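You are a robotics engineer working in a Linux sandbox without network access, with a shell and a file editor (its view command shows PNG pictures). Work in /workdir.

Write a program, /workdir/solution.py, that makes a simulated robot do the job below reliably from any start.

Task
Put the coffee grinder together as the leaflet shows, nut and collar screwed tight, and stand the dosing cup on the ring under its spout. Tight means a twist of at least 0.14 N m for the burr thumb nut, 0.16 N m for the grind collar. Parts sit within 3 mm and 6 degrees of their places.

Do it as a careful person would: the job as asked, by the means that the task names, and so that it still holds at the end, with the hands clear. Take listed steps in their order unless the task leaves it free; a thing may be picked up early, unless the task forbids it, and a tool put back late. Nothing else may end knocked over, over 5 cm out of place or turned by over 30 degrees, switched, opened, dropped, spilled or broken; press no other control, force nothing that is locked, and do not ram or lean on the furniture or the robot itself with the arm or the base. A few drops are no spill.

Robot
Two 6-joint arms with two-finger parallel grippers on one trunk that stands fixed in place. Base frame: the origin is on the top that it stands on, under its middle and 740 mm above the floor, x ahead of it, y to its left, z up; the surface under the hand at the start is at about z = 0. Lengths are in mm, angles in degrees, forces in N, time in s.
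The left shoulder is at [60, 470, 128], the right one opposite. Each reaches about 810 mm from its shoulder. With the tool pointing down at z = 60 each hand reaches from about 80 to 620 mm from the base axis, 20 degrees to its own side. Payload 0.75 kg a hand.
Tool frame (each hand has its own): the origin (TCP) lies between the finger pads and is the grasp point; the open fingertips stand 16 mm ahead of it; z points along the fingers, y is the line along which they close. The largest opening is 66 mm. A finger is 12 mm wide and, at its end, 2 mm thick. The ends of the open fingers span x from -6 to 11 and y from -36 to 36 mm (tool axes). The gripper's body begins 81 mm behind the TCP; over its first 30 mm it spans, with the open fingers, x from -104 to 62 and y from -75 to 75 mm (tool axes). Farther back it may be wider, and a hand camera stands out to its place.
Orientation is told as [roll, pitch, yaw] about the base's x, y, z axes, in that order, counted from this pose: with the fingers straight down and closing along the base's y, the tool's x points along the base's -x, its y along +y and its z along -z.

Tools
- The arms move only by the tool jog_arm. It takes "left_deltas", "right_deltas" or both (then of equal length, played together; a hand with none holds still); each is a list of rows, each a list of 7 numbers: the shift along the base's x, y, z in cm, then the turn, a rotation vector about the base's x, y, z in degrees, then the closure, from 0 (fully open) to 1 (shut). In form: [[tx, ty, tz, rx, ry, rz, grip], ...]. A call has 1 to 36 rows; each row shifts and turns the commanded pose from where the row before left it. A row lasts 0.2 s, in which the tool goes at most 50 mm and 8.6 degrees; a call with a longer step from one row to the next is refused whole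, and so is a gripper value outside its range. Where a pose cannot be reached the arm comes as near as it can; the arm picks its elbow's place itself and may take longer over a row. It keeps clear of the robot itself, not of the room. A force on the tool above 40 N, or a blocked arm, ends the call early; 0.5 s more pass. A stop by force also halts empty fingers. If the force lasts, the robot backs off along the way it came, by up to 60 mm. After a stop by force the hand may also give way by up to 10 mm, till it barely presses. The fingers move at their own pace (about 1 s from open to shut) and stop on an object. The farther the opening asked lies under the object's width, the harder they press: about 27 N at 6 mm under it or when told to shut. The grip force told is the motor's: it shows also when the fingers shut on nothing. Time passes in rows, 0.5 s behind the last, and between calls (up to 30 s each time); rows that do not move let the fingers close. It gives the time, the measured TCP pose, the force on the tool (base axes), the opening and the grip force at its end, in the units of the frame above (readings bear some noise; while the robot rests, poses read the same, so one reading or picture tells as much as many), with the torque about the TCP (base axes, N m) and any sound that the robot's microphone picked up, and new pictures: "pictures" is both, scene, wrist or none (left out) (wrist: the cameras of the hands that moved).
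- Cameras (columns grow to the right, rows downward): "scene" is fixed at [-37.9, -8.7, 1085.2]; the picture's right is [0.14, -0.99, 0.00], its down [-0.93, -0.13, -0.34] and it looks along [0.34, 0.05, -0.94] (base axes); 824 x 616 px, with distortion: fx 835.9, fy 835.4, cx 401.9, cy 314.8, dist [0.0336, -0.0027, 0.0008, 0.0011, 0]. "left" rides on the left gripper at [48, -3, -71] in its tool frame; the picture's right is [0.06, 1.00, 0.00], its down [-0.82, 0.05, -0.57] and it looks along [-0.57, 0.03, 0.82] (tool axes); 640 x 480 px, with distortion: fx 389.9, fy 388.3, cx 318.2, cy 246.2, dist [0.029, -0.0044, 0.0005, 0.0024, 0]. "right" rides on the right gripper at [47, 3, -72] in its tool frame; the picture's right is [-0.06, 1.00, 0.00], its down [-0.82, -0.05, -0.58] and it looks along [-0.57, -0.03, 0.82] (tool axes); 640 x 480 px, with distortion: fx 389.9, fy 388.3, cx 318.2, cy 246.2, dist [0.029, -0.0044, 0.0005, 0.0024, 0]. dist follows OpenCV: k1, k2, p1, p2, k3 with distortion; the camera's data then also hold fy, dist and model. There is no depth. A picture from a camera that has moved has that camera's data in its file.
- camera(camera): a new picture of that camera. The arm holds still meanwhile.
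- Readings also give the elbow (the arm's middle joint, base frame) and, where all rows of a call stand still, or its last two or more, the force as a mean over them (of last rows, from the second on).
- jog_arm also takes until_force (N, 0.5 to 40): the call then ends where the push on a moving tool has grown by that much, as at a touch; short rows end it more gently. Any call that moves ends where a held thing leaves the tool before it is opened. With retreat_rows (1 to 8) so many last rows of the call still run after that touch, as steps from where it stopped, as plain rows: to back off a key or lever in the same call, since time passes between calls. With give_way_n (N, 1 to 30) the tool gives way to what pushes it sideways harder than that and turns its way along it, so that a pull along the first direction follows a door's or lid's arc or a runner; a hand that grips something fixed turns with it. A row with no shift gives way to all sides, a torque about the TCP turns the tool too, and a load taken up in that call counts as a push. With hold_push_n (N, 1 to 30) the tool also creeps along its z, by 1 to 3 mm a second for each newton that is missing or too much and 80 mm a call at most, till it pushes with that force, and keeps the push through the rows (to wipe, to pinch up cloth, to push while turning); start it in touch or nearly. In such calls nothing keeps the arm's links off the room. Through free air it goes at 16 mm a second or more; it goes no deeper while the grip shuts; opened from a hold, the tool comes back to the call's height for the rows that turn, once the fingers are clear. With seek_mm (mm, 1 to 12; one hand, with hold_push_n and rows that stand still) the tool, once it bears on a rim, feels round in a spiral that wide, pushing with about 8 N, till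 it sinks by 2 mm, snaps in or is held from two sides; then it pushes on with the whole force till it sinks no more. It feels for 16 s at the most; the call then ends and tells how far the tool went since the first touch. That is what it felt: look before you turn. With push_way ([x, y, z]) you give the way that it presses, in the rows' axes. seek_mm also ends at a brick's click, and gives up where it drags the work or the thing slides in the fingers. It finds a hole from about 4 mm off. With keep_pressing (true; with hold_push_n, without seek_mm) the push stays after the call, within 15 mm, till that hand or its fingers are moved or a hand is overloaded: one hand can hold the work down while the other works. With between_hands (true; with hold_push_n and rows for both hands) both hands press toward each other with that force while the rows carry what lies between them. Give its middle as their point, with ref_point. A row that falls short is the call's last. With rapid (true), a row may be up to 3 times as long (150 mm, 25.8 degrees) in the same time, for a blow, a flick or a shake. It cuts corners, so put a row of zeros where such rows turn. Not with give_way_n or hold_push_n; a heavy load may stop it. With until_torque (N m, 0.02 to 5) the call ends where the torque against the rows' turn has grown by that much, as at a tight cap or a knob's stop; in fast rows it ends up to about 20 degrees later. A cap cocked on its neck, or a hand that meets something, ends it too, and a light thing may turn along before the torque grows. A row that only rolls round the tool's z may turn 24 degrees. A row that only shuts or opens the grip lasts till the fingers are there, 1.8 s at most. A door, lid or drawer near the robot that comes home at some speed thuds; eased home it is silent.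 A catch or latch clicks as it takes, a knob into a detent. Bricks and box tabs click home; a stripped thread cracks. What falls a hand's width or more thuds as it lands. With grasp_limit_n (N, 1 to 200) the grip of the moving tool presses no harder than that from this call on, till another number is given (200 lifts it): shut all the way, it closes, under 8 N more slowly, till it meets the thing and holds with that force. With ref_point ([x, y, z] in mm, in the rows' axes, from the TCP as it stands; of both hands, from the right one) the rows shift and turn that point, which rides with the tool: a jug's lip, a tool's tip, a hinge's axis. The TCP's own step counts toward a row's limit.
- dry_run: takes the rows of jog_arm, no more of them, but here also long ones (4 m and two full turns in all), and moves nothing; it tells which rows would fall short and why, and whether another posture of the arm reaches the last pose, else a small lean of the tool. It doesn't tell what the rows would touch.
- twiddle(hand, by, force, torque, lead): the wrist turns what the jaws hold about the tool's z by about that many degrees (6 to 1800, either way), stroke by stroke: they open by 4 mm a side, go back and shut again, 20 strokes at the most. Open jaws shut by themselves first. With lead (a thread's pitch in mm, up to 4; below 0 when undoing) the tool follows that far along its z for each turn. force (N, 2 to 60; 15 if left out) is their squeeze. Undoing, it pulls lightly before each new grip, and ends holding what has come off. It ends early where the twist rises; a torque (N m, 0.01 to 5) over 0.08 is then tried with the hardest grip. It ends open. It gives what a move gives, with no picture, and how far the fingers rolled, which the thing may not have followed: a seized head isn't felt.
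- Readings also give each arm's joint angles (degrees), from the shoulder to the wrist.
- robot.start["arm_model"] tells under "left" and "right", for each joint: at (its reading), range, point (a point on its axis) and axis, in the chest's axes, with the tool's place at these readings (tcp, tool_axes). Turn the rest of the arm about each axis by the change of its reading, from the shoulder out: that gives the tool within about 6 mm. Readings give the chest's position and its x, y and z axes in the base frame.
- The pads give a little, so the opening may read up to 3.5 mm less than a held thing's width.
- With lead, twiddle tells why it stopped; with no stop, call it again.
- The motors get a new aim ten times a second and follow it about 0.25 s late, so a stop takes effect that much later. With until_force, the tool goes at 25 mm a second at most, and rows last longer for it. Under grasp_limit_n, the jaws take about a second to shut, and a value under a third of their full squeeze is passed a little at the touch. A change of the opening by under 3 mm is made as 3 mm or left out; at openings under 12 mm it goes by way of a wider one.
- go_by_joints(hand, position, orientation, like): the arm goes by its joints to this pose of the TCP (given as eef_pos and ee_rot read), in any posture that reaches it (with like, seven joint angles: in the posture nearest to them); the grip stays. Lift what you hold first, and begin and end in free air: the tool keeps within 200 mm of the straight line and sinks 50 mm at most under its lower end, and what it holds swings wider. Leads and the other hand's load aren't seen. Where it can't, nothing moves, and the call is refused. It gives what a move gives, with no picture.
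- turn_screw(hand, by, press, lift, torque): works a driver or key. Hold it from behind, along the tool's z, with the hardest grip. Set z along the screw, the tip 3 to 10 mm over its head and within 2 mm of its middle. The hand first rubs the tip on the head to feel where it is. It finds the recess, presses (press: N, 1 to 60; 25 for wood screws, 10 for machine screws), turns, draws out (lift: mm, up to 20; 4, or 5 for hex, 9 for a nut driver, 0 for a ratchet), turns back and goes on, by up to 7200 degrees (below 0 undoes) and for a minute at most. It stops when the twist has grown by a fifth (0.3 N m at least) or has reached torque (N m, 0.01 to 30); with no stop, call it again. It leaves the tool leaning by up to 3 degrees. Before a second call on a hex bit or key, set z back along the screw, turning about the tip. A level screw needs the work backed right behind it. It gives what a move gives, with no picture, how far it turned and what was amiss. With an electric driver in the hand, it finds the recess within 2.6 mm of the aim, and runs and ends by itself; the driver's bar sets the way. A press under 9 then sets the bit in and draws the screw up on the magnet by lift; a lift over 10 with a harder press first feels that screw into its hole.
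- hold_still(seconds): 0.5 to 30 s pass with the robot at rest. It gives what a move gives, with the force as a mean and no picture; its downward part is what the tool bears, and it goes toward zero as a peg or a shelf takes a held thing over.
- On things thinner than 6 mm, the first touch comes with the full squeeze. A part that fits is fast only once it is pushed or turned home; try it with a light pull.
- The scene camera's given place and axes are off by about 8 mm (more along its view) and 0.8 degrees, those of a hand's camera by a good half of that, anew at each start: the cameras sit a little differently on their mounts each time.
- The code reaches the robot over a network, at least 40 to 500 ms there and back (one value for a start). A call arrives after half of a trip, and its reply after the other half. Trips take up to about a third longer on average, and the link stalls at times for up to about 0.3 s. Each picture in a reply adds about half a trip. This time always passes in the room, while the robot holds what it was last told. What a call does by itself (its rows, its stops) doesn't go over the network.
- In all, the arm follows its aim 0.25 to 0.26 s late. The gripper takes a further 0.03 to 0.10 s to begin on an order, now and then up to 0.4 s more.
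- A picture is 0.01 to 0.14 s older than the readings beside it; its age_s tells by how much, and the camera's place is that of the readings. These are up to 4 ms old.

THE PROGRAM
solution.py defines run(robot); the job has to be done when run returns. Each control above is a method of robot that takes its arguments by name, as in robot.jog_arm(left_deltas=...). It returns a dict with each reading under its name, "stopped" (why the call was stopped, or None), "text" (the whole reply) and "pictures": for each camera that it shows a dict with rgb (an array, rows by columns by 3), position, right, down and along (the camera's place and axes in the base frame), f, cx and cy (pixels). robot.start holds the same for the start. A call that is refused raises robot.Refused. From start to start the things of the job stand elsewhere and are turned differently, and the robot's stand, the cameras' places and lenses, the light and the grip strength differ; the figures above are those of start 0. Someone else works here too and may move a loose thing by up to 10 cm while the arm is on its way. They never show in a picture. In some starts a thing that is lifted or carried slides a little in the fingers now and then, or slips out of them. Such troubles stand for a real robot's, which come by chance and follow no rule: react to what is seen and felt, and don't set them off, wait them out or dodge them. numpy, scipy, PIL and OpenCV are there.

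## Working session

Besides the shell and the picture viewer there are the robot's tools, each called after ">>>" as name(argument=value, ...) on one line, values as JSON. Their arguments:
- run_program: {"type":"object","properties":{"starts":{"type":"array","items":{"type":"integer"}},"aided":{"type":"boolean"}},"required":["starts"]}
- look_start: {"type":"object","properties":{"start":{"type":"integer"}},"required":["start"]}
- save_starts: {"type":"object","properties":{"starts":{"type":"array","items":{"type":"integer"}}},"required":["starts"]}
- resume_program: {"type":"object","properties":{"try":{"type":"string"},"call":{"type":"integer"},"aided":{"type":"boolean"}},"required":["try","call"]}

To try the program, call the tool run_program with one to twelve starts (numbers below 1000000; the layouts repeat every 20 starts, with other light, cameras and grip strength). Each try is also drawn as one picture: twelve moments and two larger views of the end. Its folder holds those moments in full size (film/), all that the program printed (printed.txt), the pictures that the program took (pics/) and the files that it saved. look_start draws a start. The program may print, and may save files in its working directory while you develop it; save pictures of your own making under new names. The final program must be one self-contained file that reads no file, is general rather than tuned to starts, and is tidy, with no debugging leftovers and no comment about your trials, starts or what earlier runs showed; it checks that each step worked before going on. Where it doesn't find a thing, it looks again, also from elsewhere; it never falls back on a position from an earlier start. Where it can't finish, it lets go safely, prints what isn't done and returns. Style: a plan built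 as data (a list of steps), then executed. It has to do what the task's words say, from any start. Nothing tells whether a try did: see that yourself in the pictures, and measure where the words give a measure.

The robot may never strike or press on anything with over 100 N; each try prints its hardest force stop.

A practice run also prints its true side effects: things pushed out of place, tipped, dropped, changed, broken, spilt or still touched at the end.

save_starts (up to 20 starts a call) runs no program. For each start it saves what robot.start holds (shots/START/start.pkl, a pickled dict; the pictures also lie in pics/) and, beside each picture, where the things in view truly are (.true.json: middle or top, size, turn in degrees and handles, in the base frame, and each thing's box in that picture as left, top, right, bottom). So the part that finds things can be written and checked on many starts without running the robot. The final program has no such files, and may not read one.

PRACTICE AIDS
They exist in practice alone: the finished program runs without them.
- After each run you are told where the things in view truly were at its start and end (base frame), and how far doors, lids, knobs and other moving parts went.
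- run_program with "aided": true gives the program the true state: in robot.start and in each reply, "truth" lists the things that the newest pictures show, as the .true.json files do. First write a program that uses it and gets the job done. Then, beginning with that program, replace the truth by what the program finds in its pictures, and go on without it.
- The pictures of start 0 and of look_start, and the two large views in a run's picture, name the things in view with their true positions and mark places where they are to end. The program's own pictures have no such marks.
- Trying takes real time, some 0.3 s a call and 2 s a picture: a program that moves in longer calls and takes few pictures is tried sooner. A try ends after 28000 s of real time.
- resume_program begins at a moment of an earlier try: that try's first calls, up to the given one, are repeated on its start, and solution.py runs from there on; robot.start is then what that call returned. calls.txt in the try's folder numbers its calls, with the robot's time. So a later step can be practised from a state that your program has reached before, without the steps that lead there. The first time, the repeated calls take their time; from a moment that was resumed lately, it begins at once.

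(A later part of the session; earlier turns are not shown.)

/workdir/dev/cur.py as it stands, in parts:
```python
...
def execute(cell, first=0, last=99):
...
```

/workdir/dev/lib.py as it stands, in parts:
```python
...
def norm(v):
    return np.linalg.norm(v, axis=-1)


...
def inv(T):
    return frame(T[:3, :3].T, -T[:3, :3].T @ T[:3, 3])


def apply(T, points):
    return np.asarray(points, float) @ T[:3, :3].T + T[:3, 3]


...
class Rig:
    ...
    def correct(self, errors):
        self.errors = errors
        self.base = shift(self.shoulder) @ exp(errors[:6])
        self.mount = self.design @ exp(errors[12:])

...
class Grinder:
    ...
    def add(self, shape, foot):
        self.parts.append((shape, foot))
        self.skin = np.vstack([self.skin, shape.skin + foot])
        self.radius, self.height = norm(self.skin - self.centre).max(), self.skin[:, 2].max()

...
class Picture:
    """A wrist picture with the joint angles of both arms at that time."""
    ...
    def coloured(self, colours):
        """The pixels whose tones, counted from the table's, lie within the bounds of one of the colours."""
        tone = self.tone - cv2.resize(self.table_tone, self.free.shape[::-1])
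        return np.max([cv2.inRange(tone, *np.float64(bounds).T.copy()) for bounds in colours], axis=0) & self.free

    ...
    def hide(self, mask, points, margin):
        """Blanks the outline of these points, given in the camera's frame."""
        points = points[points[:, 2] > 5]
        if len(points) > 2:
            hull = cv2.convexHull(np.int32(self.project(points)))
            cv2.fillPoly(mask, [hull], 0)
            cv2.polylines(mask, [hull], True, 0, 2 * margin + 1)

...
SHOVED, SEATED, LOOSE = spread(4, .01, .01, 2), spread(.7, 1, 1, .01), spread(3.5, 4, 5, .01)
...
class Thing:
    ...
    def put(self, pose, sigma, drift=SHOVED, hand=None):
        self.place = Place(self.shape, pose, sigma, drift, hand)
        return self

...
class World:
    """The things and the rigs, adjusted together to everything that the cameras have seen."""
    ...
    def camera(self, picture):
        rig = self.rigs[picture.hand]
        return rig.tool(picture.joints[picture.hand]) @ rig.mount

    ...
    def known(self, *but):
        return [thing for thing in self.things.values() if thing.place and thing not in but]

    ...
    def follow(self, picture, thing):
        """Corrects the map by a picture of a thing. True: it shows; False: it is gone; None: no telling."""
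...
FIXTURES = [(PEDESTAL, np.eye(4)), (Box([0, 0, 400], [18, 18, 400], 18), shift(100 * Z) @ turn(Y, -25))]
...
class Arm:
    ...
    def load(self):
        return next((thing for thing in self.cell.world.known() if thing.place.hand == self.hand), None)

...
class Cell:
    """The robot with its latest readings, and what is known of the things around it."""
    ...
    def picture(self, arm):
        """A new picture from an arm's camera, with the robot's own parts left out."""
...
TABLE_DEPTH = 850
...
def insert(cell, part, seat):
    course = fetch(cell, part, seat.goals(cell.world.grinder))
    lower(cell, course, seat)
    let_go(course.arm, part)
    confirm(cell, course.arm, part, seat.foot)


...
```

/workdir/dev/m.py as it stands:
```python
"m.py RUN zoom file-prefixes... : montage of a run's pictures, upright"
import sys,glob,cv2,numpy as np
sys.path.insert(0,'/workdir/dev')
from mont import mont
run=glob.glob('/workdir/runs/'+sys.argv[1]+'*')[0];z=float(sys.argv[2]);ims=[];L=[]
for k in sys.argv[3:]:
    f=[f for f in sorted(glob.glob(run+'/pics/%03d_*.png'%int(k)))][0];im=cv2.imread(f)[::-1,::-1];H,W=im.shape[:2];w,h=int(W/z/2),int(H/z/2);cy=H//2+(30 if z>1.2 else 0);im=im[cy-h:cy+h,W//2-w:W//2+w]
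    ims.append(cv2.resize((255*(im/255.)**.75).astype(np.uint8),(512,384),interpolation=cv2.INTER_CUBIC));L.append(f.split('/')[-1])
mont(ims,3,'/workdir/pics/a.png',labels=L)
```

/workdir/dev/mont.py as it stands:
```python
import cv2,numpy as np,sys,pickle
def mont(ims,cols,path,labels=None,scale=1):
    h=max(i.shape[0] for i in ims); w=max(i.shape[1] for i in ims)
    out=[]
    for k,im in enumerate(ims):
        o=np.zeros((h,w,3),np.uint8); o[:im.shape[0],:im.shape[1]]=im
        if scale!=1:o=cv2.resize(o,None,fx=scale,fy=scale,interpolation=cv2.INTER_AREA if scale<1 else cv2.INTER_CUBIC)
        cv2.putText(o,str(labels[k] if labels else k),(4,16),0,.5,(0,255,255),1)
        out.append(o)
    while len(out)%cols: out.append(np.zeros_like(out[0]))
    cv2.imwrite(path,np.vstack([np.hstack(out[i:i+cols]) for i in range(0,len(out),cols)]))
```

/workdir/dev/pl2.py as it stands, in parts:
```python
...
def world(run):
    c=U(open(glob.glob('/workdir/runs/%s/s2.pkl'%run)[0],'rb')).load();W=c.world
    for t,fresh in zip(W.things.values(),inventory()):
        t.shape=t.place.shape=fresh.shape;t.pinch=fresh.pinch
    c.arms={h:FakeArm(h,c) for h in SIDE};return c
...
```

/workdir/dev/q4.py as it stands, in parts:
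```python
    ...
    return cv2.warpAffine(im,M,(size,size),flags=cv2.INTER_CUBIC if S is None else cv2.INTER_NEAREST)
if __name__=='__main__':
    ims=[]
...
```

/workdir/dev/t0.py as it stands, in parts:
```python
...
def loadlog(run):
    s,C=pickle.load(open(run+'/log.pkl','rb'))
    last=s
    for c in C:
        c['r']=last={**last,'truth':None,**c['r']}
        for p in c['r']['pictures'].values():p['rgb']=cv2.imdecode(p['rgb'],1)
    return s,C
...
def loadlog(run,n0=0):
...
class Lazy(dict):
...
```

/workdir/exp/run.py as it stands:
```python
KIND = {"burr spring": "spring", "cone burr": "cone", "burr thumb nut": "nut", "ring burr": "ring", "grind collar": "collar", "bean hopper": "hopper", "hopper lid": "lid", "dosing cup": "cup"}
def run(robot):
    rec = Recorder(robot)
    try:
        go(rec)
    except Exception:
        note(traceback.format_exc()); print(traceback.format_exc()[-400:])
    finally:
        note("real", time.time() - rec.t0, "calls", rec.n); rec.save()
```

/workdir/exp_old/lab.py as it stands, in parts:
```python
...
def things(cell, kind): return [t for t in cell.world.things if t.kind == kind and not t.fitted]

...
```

View /workdir/runs/040_start133/film.png

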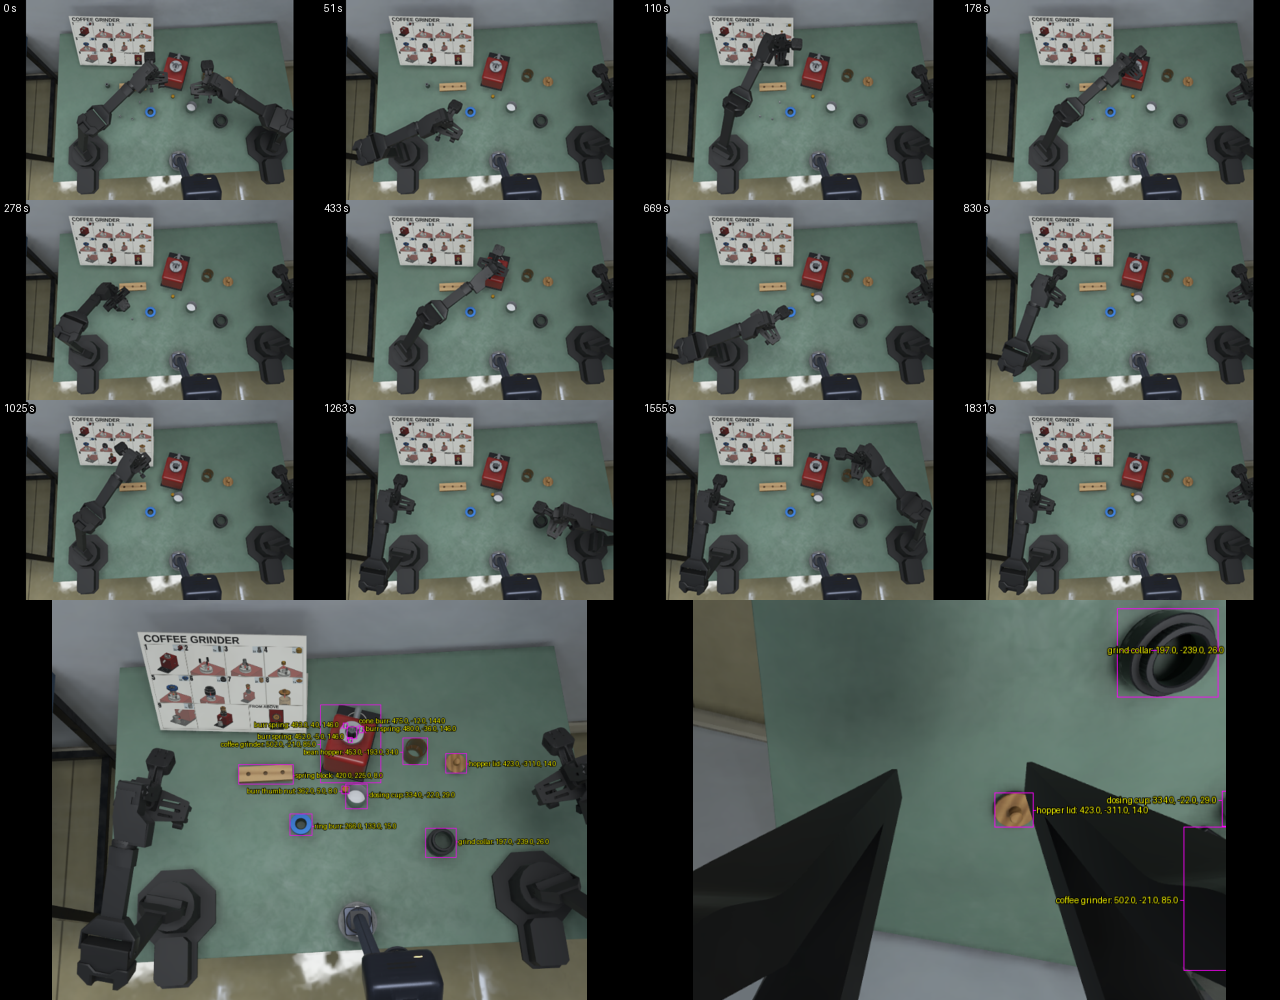

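```bash
cd /workdir; ls runs/040_start133; ls runs/040_start133/pics | grep png | sort -n | tr '\n' ' '; head -c 1500 runs/040_start133/calls.txt; cat mk.sh; cat dev/rp.py
```

```text
calls.txt
film
film.png
pics
printed.txt
solution.py
000_left.png 000_right.png 000_scene.png 006_left.png 008_left.png 011_right.png 013_right.png 017_left.png 020_left.png 022_left.png 025_left.png 027_left.png 030_left.png 032_left.png 036_left.png 038_left.png 042_right.png 045_right.png 047_right.png 050_right.png 052_right.png 055_right.png 057_right.png 061_right.png 063_right.png 068_left.png 070_left.png 073_left.png 077_right.png 079_right.png 082_right.png 086_left.png 088_left.png 093_left.png 095_left.png 099_left.png 102_left.png 104_left.png 107_right.png 112_left.png 123_left.png 125_left.png 131_left.png 135_right.png 137_right.png 141_right.png 144_right.png 146_right.png 148_right.png 150_right.png 153_left.png 157_right.png 167_right.png 173_right.png 176_left.png 178_left.png 183_left.png 185_left.png 187_left.png 189_left.png 192_left.png 197_left.png 204_left.png 206_left.png 210_left.png 212_left.png 215_left.png 218_left.png 220_left.png 222_right.png 227_left.png 236_left.png 237_left.png 243_left.png 246_left.png 248_left.png 253_left.png 255_left.png 261_left.png 263_left.png 265_left.png 268_right.png 273_left.png 289_left.png 294_left.png 298_right.png 300_right.png 304_left.png 306_left.png 308_left.png 312_right.png 314_right.png 316_right.png 319_left.png 321_left.png 323_left.png 326_left.png 328_left.png 330_left.png 332_left.png 334_left.png 336_left.png 340_right.png 342_right.png 344_right.png 346_right.png 348_right.png 350_right.png 352_right.png 355_right.png 357_right.png 360_left.png 362_left.png 364_left.png 367_right.png 370_right.png 372_right.png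 375_left.png 377_left.png 379_left.png 382_right.png 384_right.png 387_right.png 390_left.png 392_left.png 394_left.png 396_left.png 398_left.png 400_left.png 403_left.png 405_left.png 408_right.png 410_right.png 412_right.png 414_right.png 416_right.png 418_right.png 420_right.png 423_right.png 426_left.png 428_left.png 430_left.png 433_right.png 435_right.png 437_right.png 441_left.png 443_left.png 445_left.png 447_left.png 449_left.png 451_left.png 453_left.png 455_left.png 457_left.png 461_right.png 463_right.png 465_right.png 467_right.png 469_right.png 471_right.png 473_right.png 475_right.png 477_right.png 481_left.png 483_left.png 485_left.png 487_left.png 489_left.png 491_left.png 493_left.png 495_left.png 498_right.png 500_right.png 502_right.png 505_right.png 507_right.png 509_right.png 511_right.png 513_right.png 516_left.png 518_left.png 520_left.png 523_right.png 526_right.png 528_right.png 531_left.png 533_left.png 535_left.png 537_left.png 539_left.png 541_left.png 543_left.png 545_left.png 547_left.png 551_right.png 553_right.png 555_right.png 557_right.png 559_right.png 561_right.png 563_right.png 565_right.png 567_right.png 570_left.png 572_left.png 575_left.png 577_left.png 579_left.png 581_left.png 583_left.png 585_left.png 588_right.png 590_right.png 592_right.png 594_right.png 596_right.png 598_right.png 600_right.png 603_right.png 606_left.png 608_left.png 610_left.png 613_right.png 615_right.png 617_right.png 620_left.png 622_left.png 624_left.png 626_left.png 629_left.png 631_left.png 633_left.png 635_left.png 637_left.png 640_right.png 642_right.png 644_right.png 646_right.png 648_right.png 650_right.png 652_right.png 654_right.png 656_right.png 660_left.png 662_left.png 664_left.png 666_left.png 668_left.png 670_left.png 672_left.png 674_left.png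 677_right.png 679_right.png 681_right.png 683_right.png 685_right.png 687_right.png 690_right.png 692_right.png 695_left.png 697_left.png 699_left.png 702_right.png 704_right.png 706_right.png 709_left.png 711_left.png 713_left.png 715_left.png 717_left.png 720_left.png 722_left.png 724_left.png 726_left.png 729_right.png 731_right.png 733_right.png 735_right.png 737_right.png 739_right.png 741_right.png 743_right.png 745_right.png 748_left.png 750_left.png 752_left.png 755_left.png 757_left.png 759_left.png 761_left.png 763_left.png 766_right.png 768_right.png 770_right.png 772_right.png 774_right.png 776_right.png 778_right.png 780_right.png 783_left.png 785_left.png 787_left.png 791_right.png 793_right.png 795_right.png 798_left.png 800_left.png 802_left.png 804_left.png 806_left.png 808_left.png 810_left.png 812_left.png 814_left.png 817_right.png 819_right.png 821_right.png 823_right.png 825_right.png 828_right.png 830_right.png 832_right.png 834_right.png 837_left.png 839_left.png 841_left.png 843_left.png 845_left.png 847_left.png 849_left.png 851_left.png 854_right.png 856_right.png 858_right.png 860_right.png 862_right.png 864_right.png 866_right.png 869_right.png 872_left.png 874_left.png 876_left.png 879_right.png 881_right.png 883_right.png 886_left.png 888_left.png 890_left.png 892_left.png 894_left.png 896_left.png 898_left.png 900_left.png 902_left.png 905_right.png 908_right.png 910_right.png 912_right.png 914_right.png 916_right.png 918_right.png 920_right.png 922_right.png 925_left.png 927_left.png 929_left.png 931_left.png 933_left.png 935_left.png 937_left.png 939_left.png 942_right.png 944_right.png 946_right.png 948_right.png 950_right.png 953_right.png 955_right.png 957_right.png 1 0.8 s go_by_joints
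2 4.0 s jog_arm
3 4.8 s go_by_joints
4 8.4 s jog_arm
5 9.2 s jog_arm
6 11.1 s jog_arm
7 11.9 s jog_arm
8 13.6 s jog_arm
9 14.4 s jog_arm
10 16.3 s jog_arm
11 17.1 s jog_arm
12 18.8 s jog_arm
13 20.1 s jog_arm
14 20.9 s jog_arm
15 25.2 s jog_arm
16 26.0 s jog_arm
17 28.9 s jog_arm
18 29.7 s jog_arm
19 33.8 s jog_arm
20 34.6 s jog_arm
21 37.3 s jog_arm
22 38.1 s jog_arm
23 40.8 s jog_arm
24 41.5 s jog_arm
25 45.2 s jog_arm
26 46.0 s jog_arm
27 51.1 s jog_arm
28 51.9 s jog_arm
29 54.0 s jog_arm
30 54.9 s jog_arm
31 57.4 s jog_arm
32 58.6 s jog_arm
33 59.4 s jog_arm
34 63.6 s jog_arm
35 64.5 s jog_arm
36 67.3 s jog_arm
37 68.1 s jog_arm
38 72.2 s jog_arm
39 73.0 s jog_arm
40 75.7 s jog_arm
41 76.5 s jog_arm
42 79.2 s jog_arm
43 80.0 s jog_arm
44 83.6 s jog_arm
45 84.5 s jog_arm
46 89.5 s jog_arm
47 90.3 s jog_arm
48 92.4 s jog_arm
49 93.2 s jog_arm
50 95.7 s jog_arm
51 110.4 s jog_arm
52 111.2 s jog_arm
53 114.7 s jog_arm
54 115.5 s jog_arm
55 118.2 s jog_arm
56 119.0 s jog_arm
57 122.1 s jog_arm
58 125.5 s jog_arm
59 126.3 s jog_arm
60 129.8 s jog_arm
61 130.7 s jog_arm
62 133.4 s jog_arm
63 134.2 s jog_arm
64 137.8 s jog_arm
65 141.0 s jog_arm
66 141.8 s jog_arm
67 144.2 s jog_arm
68 145.0 s jog_arm
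69 146.8 s jog_arm
70 148.0 s jog_arm
71 149.8 s jog_arm
72 150.6 s jog_arm
73 152.6 s jog_arm
74 153.4 s jog_arm
75 154.6 s jog_arm
76 155.6 s jog_arm
77 157.0 s jog_arm
78 157.8 s jog_arm
79 159.8 s jog_arm
80 160.7 s jog_arm
81 164.5 s jog_arm
82 165.3 s jog_#!/bin/sh
# mk.sh eN : dev build; solution.py becomes a stub that imports dev/cur.py (so state can be pickled)
cd /workdir; python3 build.py exp/rec.py exp/run.py exp/lab.py exp/$1.py && mv solution.py dev/cur.py && (cd /tmp; python3 -B -c "import sys;sys.path.insert(0,'/workdir/dev');import cur")
printf 'import sys\nsys.path.insert(0, "/workdir/dev")\nfrom cur import run\n' > solution.py
"rp.py RUN module: replays a run and stores what each follow saw"
import sys,os,pickle,importlib;sys.path.insert(0,'/workdir/dev');os.chdir('/tmp')
import t0,numpy as np
M=importlib.import_module(sys.argv[2]);s,C=t0.loadlog(sys.argv[1])
class End(Exception):pass
class R:
    start=s;Refused=KeyError;n=0
    def __getattr__(self,name):
        def f(**kw):
            if R.n>=len(C) or C[R.n]['name']!=name:raise End
            R.n+=1;return C[R.n-1]['r']
        return f
out=[];old=M.World.follow
def follow(w,pic,thing):
    seen,cov=w.expect(pic,thing.place);others=[(type(a).__name__,t.name,b) for t,(a,b) in zip(w.known(thing),w.blockers(pic,thing))];held=thing.place.hand
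    f=old(w,pic,thing);p=C[R.n-1]['r']['pictures'][pic.hand]
    out.append(dict(n=R.n,name=thing.name,hand=pic.hand,held=held,seen=seen,cov=cov,after=w.expect(pic,thing.place)[0],shown=f,cam=w.camera(pic),mount=w.rigs[pic.hand].mount,others=others,data=dict(p),free=np.packbits(pic.free),truth=C[R.n-1]['r'].get('truth')))
    return f
M.World.follow=follow;M.keep=lambda *a:None
try:M.execute(M.Cell(R()))
except End:pass
pickle.dump(out,open('/workdir/dev/F_%s.pkl'%sys.argv[1],'wb'));print(len(out),R.n,len(C))
```

```bash
cd /workdir; sed -n 270,320p runs/040_start133/calls.txt | tr '\n' ';'; python3 dev/m.py 040_start133 1 298 300 304 306 308 312 314 316 346 348 350 355
```

```text
270 484.8 s jog_arm;271 487.3 s jog_arm;272 488.1 s jog_arm;273 490.6 s jog_arm;274 491.4 s jog_arm;275 498.5 s jog_arm;276 500.1 s jog_arm;277 500.9 s jog_arm;278 505.2 s jog_arm;279 506.0 s jog_arm;280 508.8 s jog_arm;281 509.6 s jog_arm;282 513.7 s jog_arm;283 514.5 s jog_arm;284 517.2 s jog_arm;285 518.0 s jog_arm;286 520.7 s jog_arm;287 521.5 s jog_arm;288 525.2 s jog_arm;289 526.0 s jog_arm;290 531.1 s jog_arm;291 531.9 s jog_arm;292 534.0 s jog_arm;293 534.8 s jog_arm;294 536.9 s jog_arm;295 538.5 s jog_arm;296 539.3 s jog_arm;297 543.6 s jog_arm;298 544.4 s jog_arm;299 547.2 s jog_arm;300 548.0 s jog_arm;301 552.1 s jog_arm;302 552.9 s jog_arm;303 555.9 s jog_arm;304 556.7 s jog_arm;305 559.4 s jog_arm;306 560.2 s jog_arm;307 563.9 s jog_arm;308 564.7 s jog_arm;309 569.8 s jog_arm;310 570.6 s jog_arm;311 572.8 s jog_arm;312 573.7 s jog_arm;313 575.7 s jog_arm;314 583.3 s jog_arm;315 584.1 s jog_arm;316 585.9 s jog_arm;317 586.8 s jog_arm;318 589.2 s jog_arm;319 590.0 s jog_arm;320 593.9 s jog_arm;
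```

View /workdir/pics/a.png

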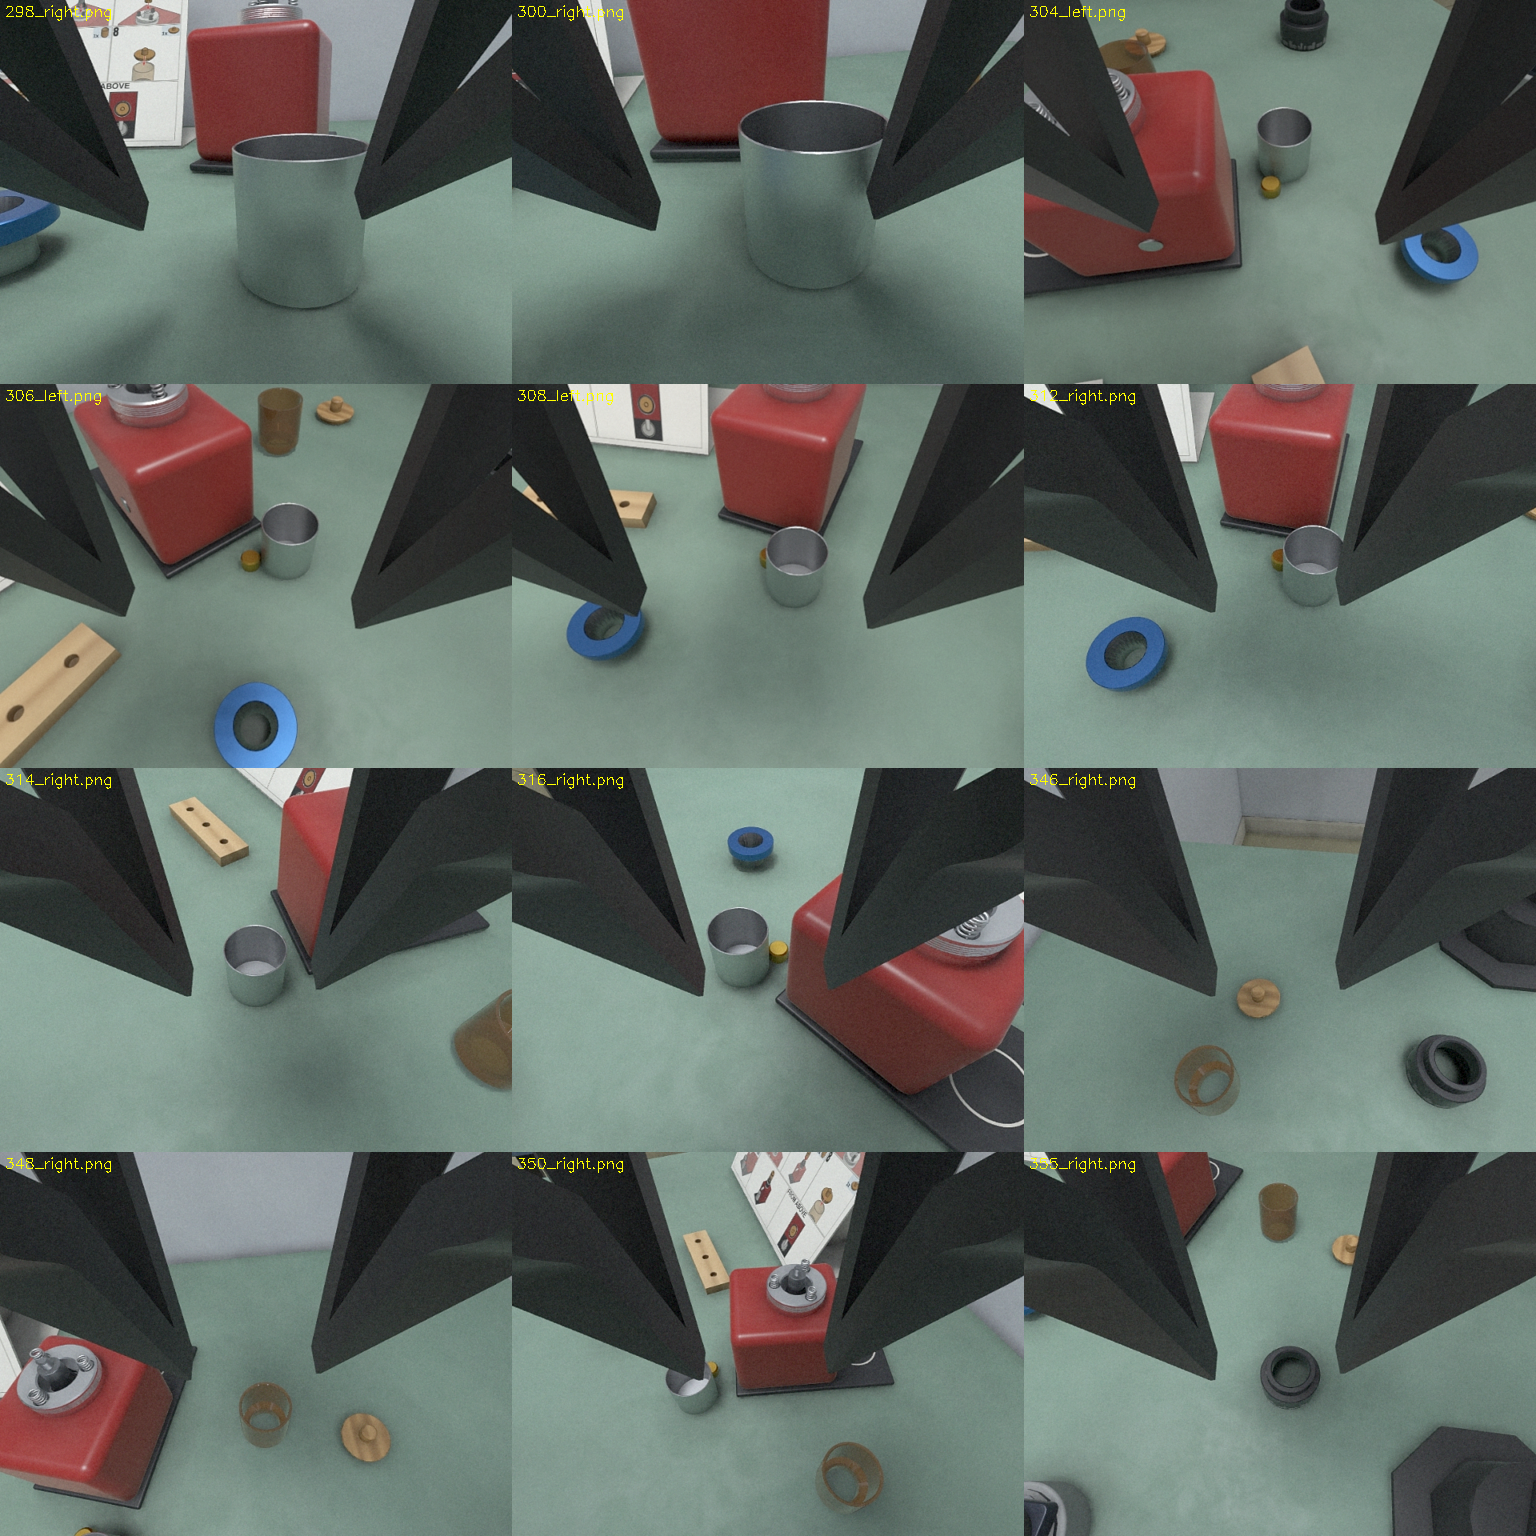

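```bash
cd /workdir; python3 - <<'E'
import json,numpy as np
for n in ('268_right','298_right','300_right','304_left','312_right'):
    j=json.load(open(f'runs/040_start133/pics/{n}.json'))
    print(n,{k:(np.round(v,2).tolist() if not isinstance(v,str) else v) for k,v in j.items() if k in('position','along','right','t','age_s')})
print(j.keys())
def ground(n,u,v,z=0):
    j=json.load(open(f'runs/040_start133/pics/{n}.json'))
    u,v=639-u*1.25,479-v*1.25
    d=np.array(j['along'])+np.array(j['right'])*(u-j['cx'])/j['f']+np.array(j['down'])*(v-j['cy'])/j['f']
    p=np.array(j['position']);return (p+d*(z-p[2])/d[2]).round()
print(ground('298_right',301,275),ground('300_right',810-512,262))
E
python3 dev/m.py 040_start133 1 222 246 253 255 268 289 294 298 300; ls runs/040_start133/film; cat exp/rec.py exp/run.py exp/all.py
```

```text
268_right {'position': [342.6, -188.6, 223.2], 'right': [-0.76, 0.64, 0.11], 'along': [0.62, 0.77, -0.13], 'age_s': 0.04}
298_right {'position': [131.2, 5.2, 88.2], 'right': [0.07, 1.0, 0.06], 'along': [0.93, -0.05, -0.36], 'age_s': 0.04}
300_right {'position': [212.6, 41.7, 102.4], 'right': [0.33, 0.94, 0.05], 'along': [0.8, -0.25, -0.55], 'age_s': 0.04}
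304_left {'position': [432.6, 172.2, 277.5], 'right': [0.91, -0.41, 0.01], 'along': [-0.21, -0.51, -0.83], 'age_s': 0.03}
312_right {'position': [173.2, 21.1, 272.7], 'right': [0.12, 0.99, 0.01], 'along': [0.54, -0.06, -0.84], 'age_s': 0.06}
dict_keys(['position', 'right', 'down', 'along', 'f', 'cx', 'cy', 'fy', 'dist', 'model', 'age_s'])
[246. -18.   0.] [298.  -2.   0.]
00_0s.png
01_51s.png
02_110s.png
03_178s.png
04_278s.png
05_433s.png
06_669s.png
07_830s.png
08_1025s.png
09_1263s.png
10_1555s.png
11_1831s.png
import os
os.environ["OMP_NUM_THREADS"] = "1"
import sys, pickle, time, traceback, os
np.set_printoptions(precision=2, suppress=True, linewidth=200)
cv2.setNumThreads(1)
LOG = open("log.txt", "w")
def note(*a):
    print(*[round(float(x), 2) if isinstance(x, (float, np.floating)) else x for x in a], file=LOG, flush=True)
class Recorder:
    def __init__(s, robot):
        s.robot, s.start, s.Refused, s.t0, s.n, s.file = robot, robot.start, robot.Refused, time.time(), 0, open("log.pkl", "wb")
        pickle.dump(s.start, s.file)
    def __getattr__(s, name):
        def f(**kw):
            t = time.time(); r = getattr(s.robot, name)(**kw); s.n += 1
            q = dict(r); q["pictures"] = {k: dict(v, rgb=None) for k, v in (r.get("pictures") or {}).items()}
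            pickle.dump(dict(n=s.n, name=name, kw=kw, r=q, real=time.time() - t), s.file); s.file.flush()
            return r
        return f
    def save(s): s.file.close()
KIND = {"burr spring": "spring", "cone burr": "cone", "burr thumb nut": "nut", "ring burr": "ring", "grind collar": "collar", "bean hopper": "hopper", "hopper lid": "lid", "dosing cup": "cup"}
KIND = {"burr spring": "spring", "cone burr": "cone", "burr thumb nut": "nut", "ring burr": "ring", "grind collar": "collar", "bean hopper": "hopper", "hopper lid": "lid", "dosing cup": "cup"}
def run(robot):
    rec = Recorder(robot)
    try:
        go(rec)
    except Exception:
        note(traceback.format_exc()); print(traceback.format_exc()[-400:])
    finally:
        note("real", time.time() - rec.t0, "calls", rec.n); rec.save()
def go(rec):
    execute(Cell(rec))
```

View /workdir/pics/a.png

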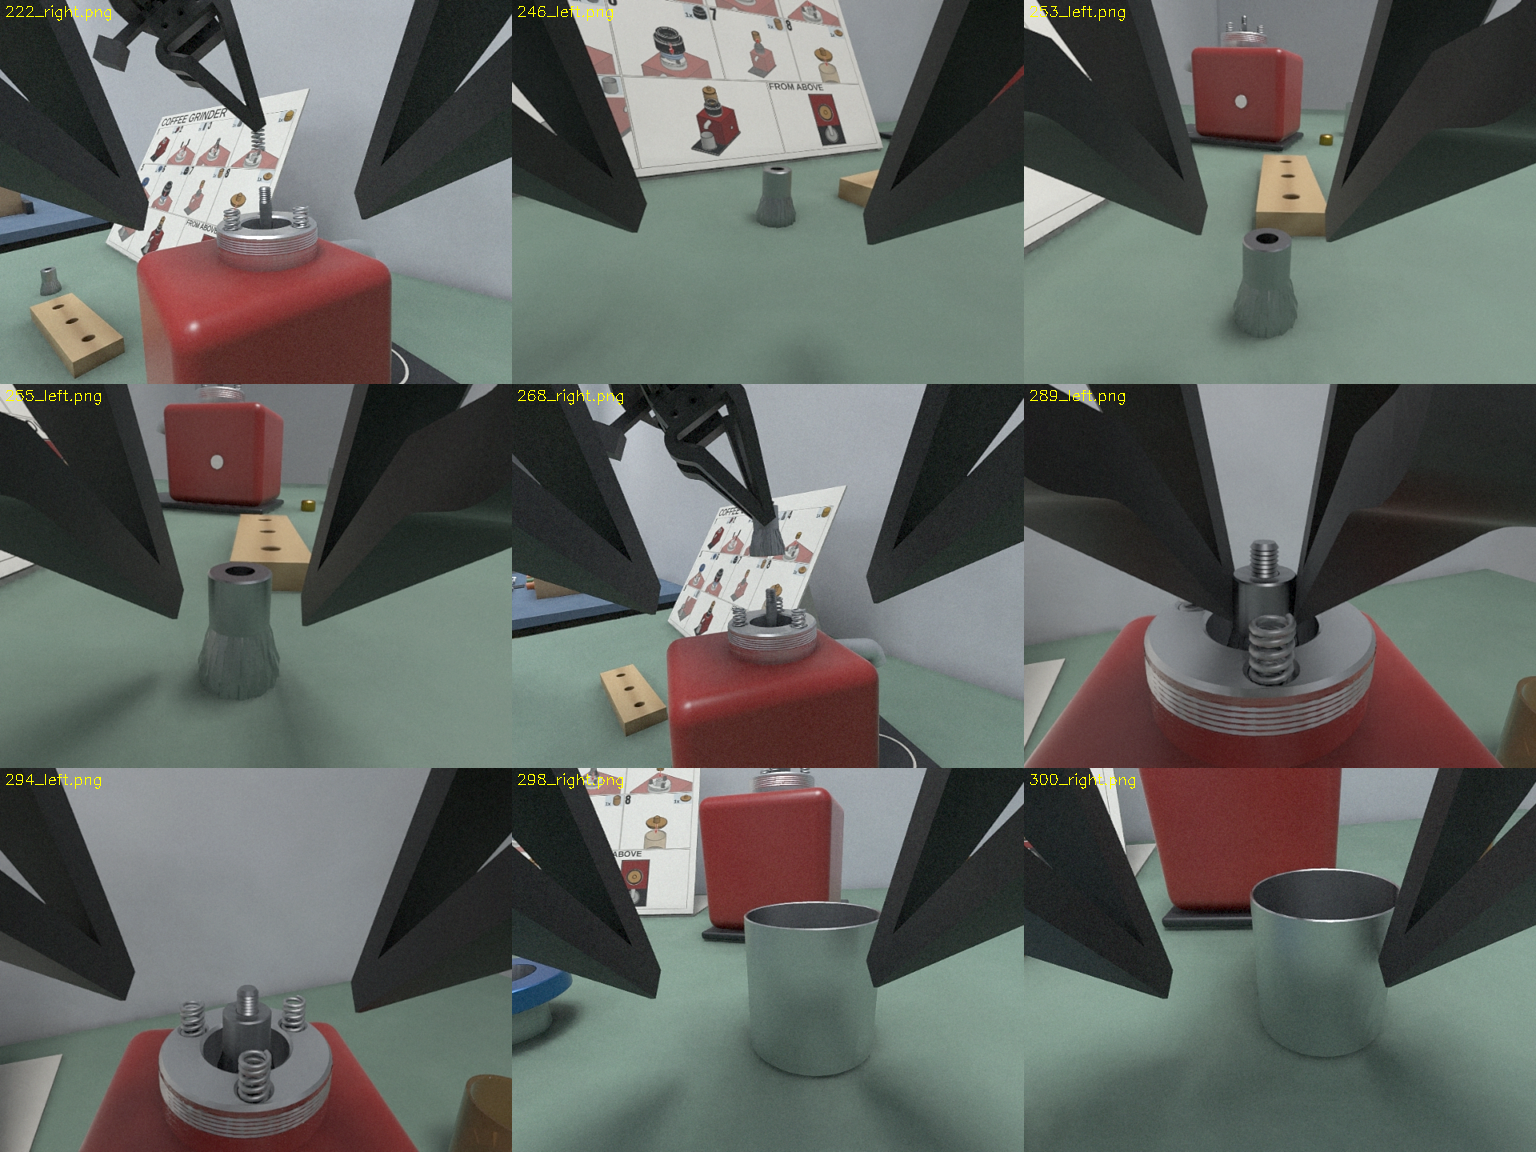

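```bash
cd /workdir; cp -r src src_s9; cp solution.py dev/final_b.py
cat dev/t0.py; cat exp/lab.py; ls src; cat dev/ed.py; grep -n "note(" src/*.py | cut -c1-170
```

```text
import sys,pickle,time;sys.path.insert(0,'/workdir/dev')
from lib import *
from mont import mont
np.set_printoptions(precision=2,suppress=True,linewidth=190)
def readq(r,h):
    T=frame(Rotation.from_euler('xyz',r[h+'_ee_rot'],degrees=True).as_matrix()@np.diag([-1.,1,-1]),np.array(r[h+'_eef_pos'])-[60,470*SIDE[h],127.9]);return posture(T)
def show(pic,shape,pose,others=(),size=380,whole=False,im=None):
    L=visible_edges(shape,pose,others);uv=imaged(pic,pose,L)[0]
    if whole or not len(uv):c=np.array([320,240]);w=640
    else:c=(uv.max(0)+uv.min(0))/2;w=min(max((uv.max(0)-uv.min(0)).max()*1.25,40),640)
    k=size/w;M=np.array([[-k,0,size/2+k*c[0]],[0,-k,size/2+k*c[1]]])
    im=cv2.warpAffine((255*(pic.rgb[...,::-1]/255.)**.7).astype(np.uint8),M,(size,size),flags=cv2.INTER_CUBIC)
    for u,ok in zip(uv@M[:,:2].T+M[:,2],pic.usable(uv)):cv2.circle(im,tuple(np.rint(u*8).astype(int).tolist()),7,(255,0,255) if ok else (0,200,255),-1,cv2.LINE_AA,3)
    return im
def gpose(t): return shift([*t['centre'][:2],0])@turn(Z,t['yaw'])@shift([0,29,0])
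def loadlog(run):
    s,C=pickle.load(open(run+'/log.pkl','rb'))
    last=s
    for c in C:
        c['r']=last={**last,'truth':None,**c['r']}
        for p in c['r']['pictures'].values():p['rgb']=cv2.imdecode(p['rgb'],1)
    return s,C
def picof(W,r,h):
    pic=Picture(r['pictures'][h],h,{k:readq(r,k) for k in SIDE})
    for hull in Fingers(r[h+'_width']).hulls():pic.hide(pic.free,apply(inv(W.rigs[h].mount),hull),4)
    return pic
import glob,os
def loadlog(run,n0=0):
    if not os.path.isdir(run): run=sorted(glob.glob('/workdir/runs/'+run+'*'))[0]
    f=open(run+'/log.pkl','rb');s=pickle.load(f)
    if isinstance(s,tuple):
        s,C=s
        for c in C:
            for p in c['r']['pictures'].values():p['rgb']=cv2.imdecode(p['rgb'],1)
    else:
        C=[]
        while True:
            try:C.append(pickle.load(f))
            except Exception:break
        for h in SIDE:
            files=sorted(glob.glob(run+'/pics/*_%s.png'%h),key=lambda f:int(os.path.basename(f).split('_')[0]));P=[c['r']['pictures'][h] for c in C if h in c['r']['pictures']]
            for p,f in zip(P[::-1],files[::-1]):p['file']=f
        for c in C:c['r']['pictures']={h:Lazy(p) for h,p in c['r']['pictures'].items()}
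    last=s
    for c in C:c['r']=last={**last,'truth':None,**c['r']}
    return s,C
class Lazy(dict):
    def __getitem__(s,k):return cv2.imread(s['file'])[...,::-1].copy() if k=='rgb' else dict.__getitem__(s,k)
def KD(th): return 'block' if 'block' in th.name else 'nut' if 'nut' in th.name else th.name.split()[0]
def gpose(t): return shift([*t['centre'][:2], 0]) @ turn(Z, t['yaw']) @ shift([0, 29, 0])
def truth(cell, thing):
    T = [t for t in cell.reply.get('truth') or [] if KIND.get(t['name']) == KD(thing)]
    if not T or not thing.place: return ''
    c = apply(cell.world.pose(thing.place, cell.joints), thing.shape.centre); t = min(T, key=lambda t: norm(c - t['centre']))
    g = [t for t in cell.reply['truth'] if t['name'] == 'coffee grinder']; G = cell.world.grinder.place
    if g and G and norm(c - G.pose[:3, 3]) < 330:
        return 'T: inG true %s est %s tilt %s yaw %s' % (apply(inv(gpose(g[-1])), t['centre']).round(1), apply(inv(G.pose), c).round(1), t['tilt'], t.get('yaw'))
    return 'T: est-true %s tilt %s yaw %s' % ((c - t['centre']).round(1), t['tilt'], t.get('yaw'))
def keep(cell, name):
    r, cell.robot = cell.robot, None; reply = cell.reply; cell.reply = {**reply, 'pictures': {}}
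    pickle.dump(cell, open(name + '.pkl', 'wb')); cell.robot, cell.reply = r, reply; note('KEPT', name, 'call', r.n + getattr(cell, 'n0', 0), 't', cell.reply['t'])
def restore(rec, path, n0=0):
    cell = pickle.load(open('/workdir/runs/' + path + '.pkl', 'rb')); cell.robot = rec; cell.reply = {**cell.reply, **rec.start}; cell.n0 = n0
    return cell
def execute(cell, first=0, last=99):
    for number, step in list(enumerate(PLAN))[first:last]:
        trouble = perform(cell, step)
        if trouble:
            print("Not done", step.task, trouble); break
        keep(cell, 's%d' % (number + 1))
    else: print("done")
    clear_hands(cell)
10_geometry.py
20_shapes.py
30_vision.py
40_world.py
50_motion.py
55_finding.py
60_planning.py
70_skills.py
80_plan.py
def sub(f,a,b):
    f='/workdir/src/'+f+('' if f.endswith('.py') else '.py') if '/' not in f else f
    s=open(f).read();assert s.count(a)==1,(f,s.count(a),a);open(f,'w').write(s.replace(a,b))
def cut(f,start,end,b):
    "replaces from start up to (not including) end; end None = to the file's end"
    f='/workdir/src/'+f+('' if f.endswith('.py') else '.py') if '/' not in f else f
    s=open(f).read();assert s.count(start)==1,(f,s.count(start),start);i=s.index(start);j=len(s) if end is None else s.index(end,i+1);open(f,'w').write(s[:i]+b+s[j:])
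src/40_world.py:193:        note("     follow", picture.hand, thing.name, [(round(f.support, 2), round(f.surprise, 1), f.count) for f, _ in options])
src/40_world.py:202:        note("       moved" if place is not old else "       same", log(inv(places[-1].expected) @ place.pose) / [1, 1, 1, DEG, DEG, DEG])
src/40_world.py:213:            note("     track" if steady else "     SLID", part.name, slide, merit, unmoved)
src/50_motion.py:180:                note("  STOP", self.hand, reply["stopped"], [l for l in reply["text"].split("\n") if not l.startswith(("left_", "right_", "chest", "t
src/50_motion.py:259:                note("   BLOCKED", miss)
src/50_motion.py:267:        note("   settle", attempt, apply(self.tool, point) - goal)
src/50_motion.py:330:            note("  REFUSED", tool, refusal)
src/55_finding.py:172:            note("    ", thing.name, contrast, pose[:3, 3], pose[:3, 2], merit, misses)
src/60_planning.py:72:        note("   press", feet[-1], "->", self.foot, self.arm.opening, self.arm.reading("force"))
src/60_planning.py:132:    note("  grasp", part.name, best, chosen and (chosen.arm.hand, round(bearing(-chosen.grip[[2, 0], 2] * (1, -1))), chosen.on(part)[:3, 2]))
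src/70_skills.py:22:            note("  fingers", arm.hand, fit and fit.support)
src/70_skills.py:59:    note("  FORGET", thing.name, spot)
src/70_skills.py:83:                note("  FOUND", thing.name, thing.middle, thing.place.pose[:3, 2], truth(cell, thing))
src/70_skills.py:110:    note("MAP", world.wall, [(t.name, t.place and t.place.pose[:2, 3].round()) for t in world.things.values()])
src/70_skills.py:146:        note("  grip", arm.opening, arm.reading("gripper_force"), truth(cell, part))
src/70_skills.py:157:    note("  held", arm.opening, truth(cell, part))
src/70_skills.py:184:    note("SET DOWN", part.name, course.base.place.pose[:3, 3], course.base.place.pose[:3, 2])
src/70_skills.py:257:    note("  lined up", course.foot, shown, truth(cell, part))
src/70_skills.py:265:    note("   seek ->", course.foot, [l for l in arm.cell.reply["text"].split("\n") if not l.startswith(("left", "right", "chest", "t:"))])
src/70_skills.py:287:    note("  lowered", course.foot, stalls, truth(cell, part))
src/70_skills.py:311:        note("  confirm", part.name, shown, placed[:3, 3] - foot, between(placed[:3, 2], Z), truth(cell, part))
src/70_skills.py:363:    note("   turned", course.foot, arm.opening)
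src/70_skills.py:368:    note("   pulled", course.foot, truth(cell, part))
src/70_skills.py:390:    note("   ", truth(cell, part))
src/70_skills.py:408:            note("  BITE", np.array(rises[-thread.steps:]))
src/70_skills.py:411:    note("  rises", np.array(rises[-len(usual) * split:]))
src/70_skills.py:419:    note("STROKE", arm.hand, between(stroke.grip[:3, 2], -Z), first - last)
src/70_skills.py:436:        note("  stroke", stroke.height, apply(inv(cell.world.grinder.place.pose) @ arm.tool, PINCH), arm.opening, arm.reading("gripper_force"), truth
src/80_plan.py:52:            note("==", step.task, "t", cell.reply["t"])
src/80_plan.py:62:            note("TROUBLE", trouble, "" if isinstance(trouble, Trouble) else traceback.format_exc())
```

```bash
cd /workdir; cat > dev/rs.py <<'E'
"rs.py RUN module: replays a run and stores the pictures of each pick with the map after them"
import os;os.environ['OMP_NUM_THREADS']='1'
import sys,pickle,importlib,inspect,copy;sys.path.insert(0,'/workdir/dev');os.chdir('/tmp')
import t0,numpy as np
M=importlib.import_module(sys.argv[2]);s,C=t0.loadlog(sys.argv[1])
class End(Exception):pass
class R:
    start=s;Refused=KeyError;n=0
    def __getattr__(self,name):
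        def f(**kw):
            if R.n>=len(C) or C[R.n]['name']!=name:raise End
            R.n+=1;return C[R.n-1]['r']
        return f
out=[]
def look(cell,arm,*things):
    pic=cell.picture(arm);res=[cell.world.follow(pic,t) for t in things];st=[f.function for f in inspect.stack(0)]
    if 'pick' in st and not arm.load:
        w=cell.world
        out.append(dict(n=R.n,name=things[0].name,shown=res[0],view='view' in st,hand=arm.hand,joints=pic.joints,data=dict(C[R.n-1]['r']['pictures'][arm.hand]),free=np.packbits(pic.free),
            errors={h:r.errors for h,r in w.rigs.items()},wall=w.wall,poses={t.name:t.place.pose for t in w.known()},parts=len(w.grinder.shape.parts),gparts=[([k for k,t in w.things.items() if t.shape is sh][0],f) for sh,f in w.grinder.shape.parts]))
    return res
M.Cell.look=look;M.keep=lambda *a:None
try:M.execute(M.Cell(R()))
except End:pass
pickle.dump(out,open('/workdir/dev/S_%s.pkl'%sys.argv[1],'wb'));print(sys.argv[1],len(out),R.n,len(C))
E
time (ls runs | grep ^039 | timeout 3000 xargs -P2 -I{} python3 dev/rs.py {} cur39)
```

```text
done
039_start100 46 1207 1207
done
039_start101 50 1107 1107
done
039_start102 40 1030 1030
done
039_start103 44 1167 1167
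done
039_start104 40 1022 1022
done
039_start105 42 1117 1117
done
039_start106 40 1131 1131
done
039_start110 44 1083 1083
done
039_start113 44 1262 1262
done
039_start114 51 1317 1317
Still running in the background as job /tmp/bash_jobs.1000/eca36ac450c0 (pid 11939).
```

```bash
cd /workdir; cat > dev/s1.py <<'E'
import os;os.environ['OMP_NUM_THREADS']='1'
import sys,glob,pickle;sys.path.insert(0,'/workdir/dev')
from t0 import *
def load(e):
    w=World();w.wall=e['wall']
    for h,r in w.rigs.items():r.correct(e['errors'][h])
    for n,p in e['poses'].items():w.things[n].put(p,SEATED)
    for n,f in e['gparts']:w.grinder.shape.add(w.things[n].shape,f)
    pic=Picture(Lazy(e['data']),e['hand'],e['joints']);pic.free=np.unpackbits(e['free']).reshape(480,640)
    return w,pic
def odd(world,picture,spot,but=()):
    view, shown = inv(world.camera(picture)), picture.free.copy()
    for other,pose in FIXTURES+[(t.shape,t.place.pose) for t in world.known(*but)]:
        skin=apply(pose,other.skin);picture.hide(shown, apply(view, np.vstack([skin, skin * (1, 1, 0)])), 2)
    g=np.stack(np.meshgrid(*[np.arange(-170,171,10)]*2,[0]),-1).reshape(-1,3);g=g[norm(g)<=170]+spot*(1,1,0)
    g=np.clip(g,(world.wall-TABLE_DEPTH+60,-560,0),(world.wall-40,560,0))
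    outside=np.ones_like(shown);picture.hide(outside,apply(view,g),0)
    m=shown&(1-outside)&(picture.coloured([BAREC])==0)
    return m
BAREC=(-.6,.4),(-.05,.05),(-.06,.06)
if __name__=='__main__':
    R=[]
    for f in sorted(glob.glob('/workdir/dev/S_039*.pkl')):
        for i,e in enumerate(pickle.load(open(f,'rb'))):
            w,pic=load(e);t=w.things[e['name']];m=odd(w,pic,t.middle);d=cv2.distanceTransform(np.pad(m,1),cv2.DIST_L2,3)
            R.append((round(float(d.max()),1),f,i,e['name'],e['shown'],e['view']))
    R.sort(reverse=True);pickle.dump(R,open('/workdir/dev/s1.pkl','wb'))
    print(len(R),np.percentile([r[0] for r in R],[50,75,90,95,99]))
    ims=[];L=[]
    for r in R[:20]:
        e=pickle.load(open(r[1],'rb'))[r[2]];w,pic=load(e);m=odd(w,pic,w.things[e['name']].middle);im=(255*(pic.rgb[...,::-1]/255.)**.7).astype(np.uint8)
        im[cv2.morphologyEx(m,cv2.MORPH_GRADIENT,np.ones((3,3)))>0]=(255,0,255);ims.append(cv2.resize(im[::-1,::-1],(360,270),interpolation=cv2.INTER_AREA));L.append('%s %s %d %s %s'%(r[0],r[1][-7:-4],e['n'],r[3],r[4]))
    mont(ims,4,'/workdir/pics/a.png',labels=L);print([r[0] for r in R[:60]])
E
sleep 120; cat /tmp/bash_jobs.1000/eca36ac450c0/stdout | tail -3; python3 dev/s1.py
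```

```text
039_start115 42 1118 1118
done
039_start117 44 1158 1158
527 [ 1.    1.9   4.2   8.08 22.3 ]
[39.3, 33.4, 29.7, 27.6, 22.4, 22.4, 22.0, 21.2, 19.1, 18.1, 17.9, 16.2, 15.3, 15.3, 14.3, 12.4, 12.4, 10.9, 10.5, 10.5, 10.5, 10.5, 10.1, 9.6, 9.0, 9.0, 8.2, 7.8, 7.6, 7.6, 7.6, 7.6, 7.4, 7.0, 6.7, 6.7, 6.7, 6.4, 6.4, 6.4, 5.7, 5.7, 5.7, 5.6, 5.2, 5.1, 5.1, 5.1, 4.8, 4.8, 4.6, 4.2, 4.2, 4.2, 4.1, 4.1, 4.1, 3.8, 3.8, 3.8]
```

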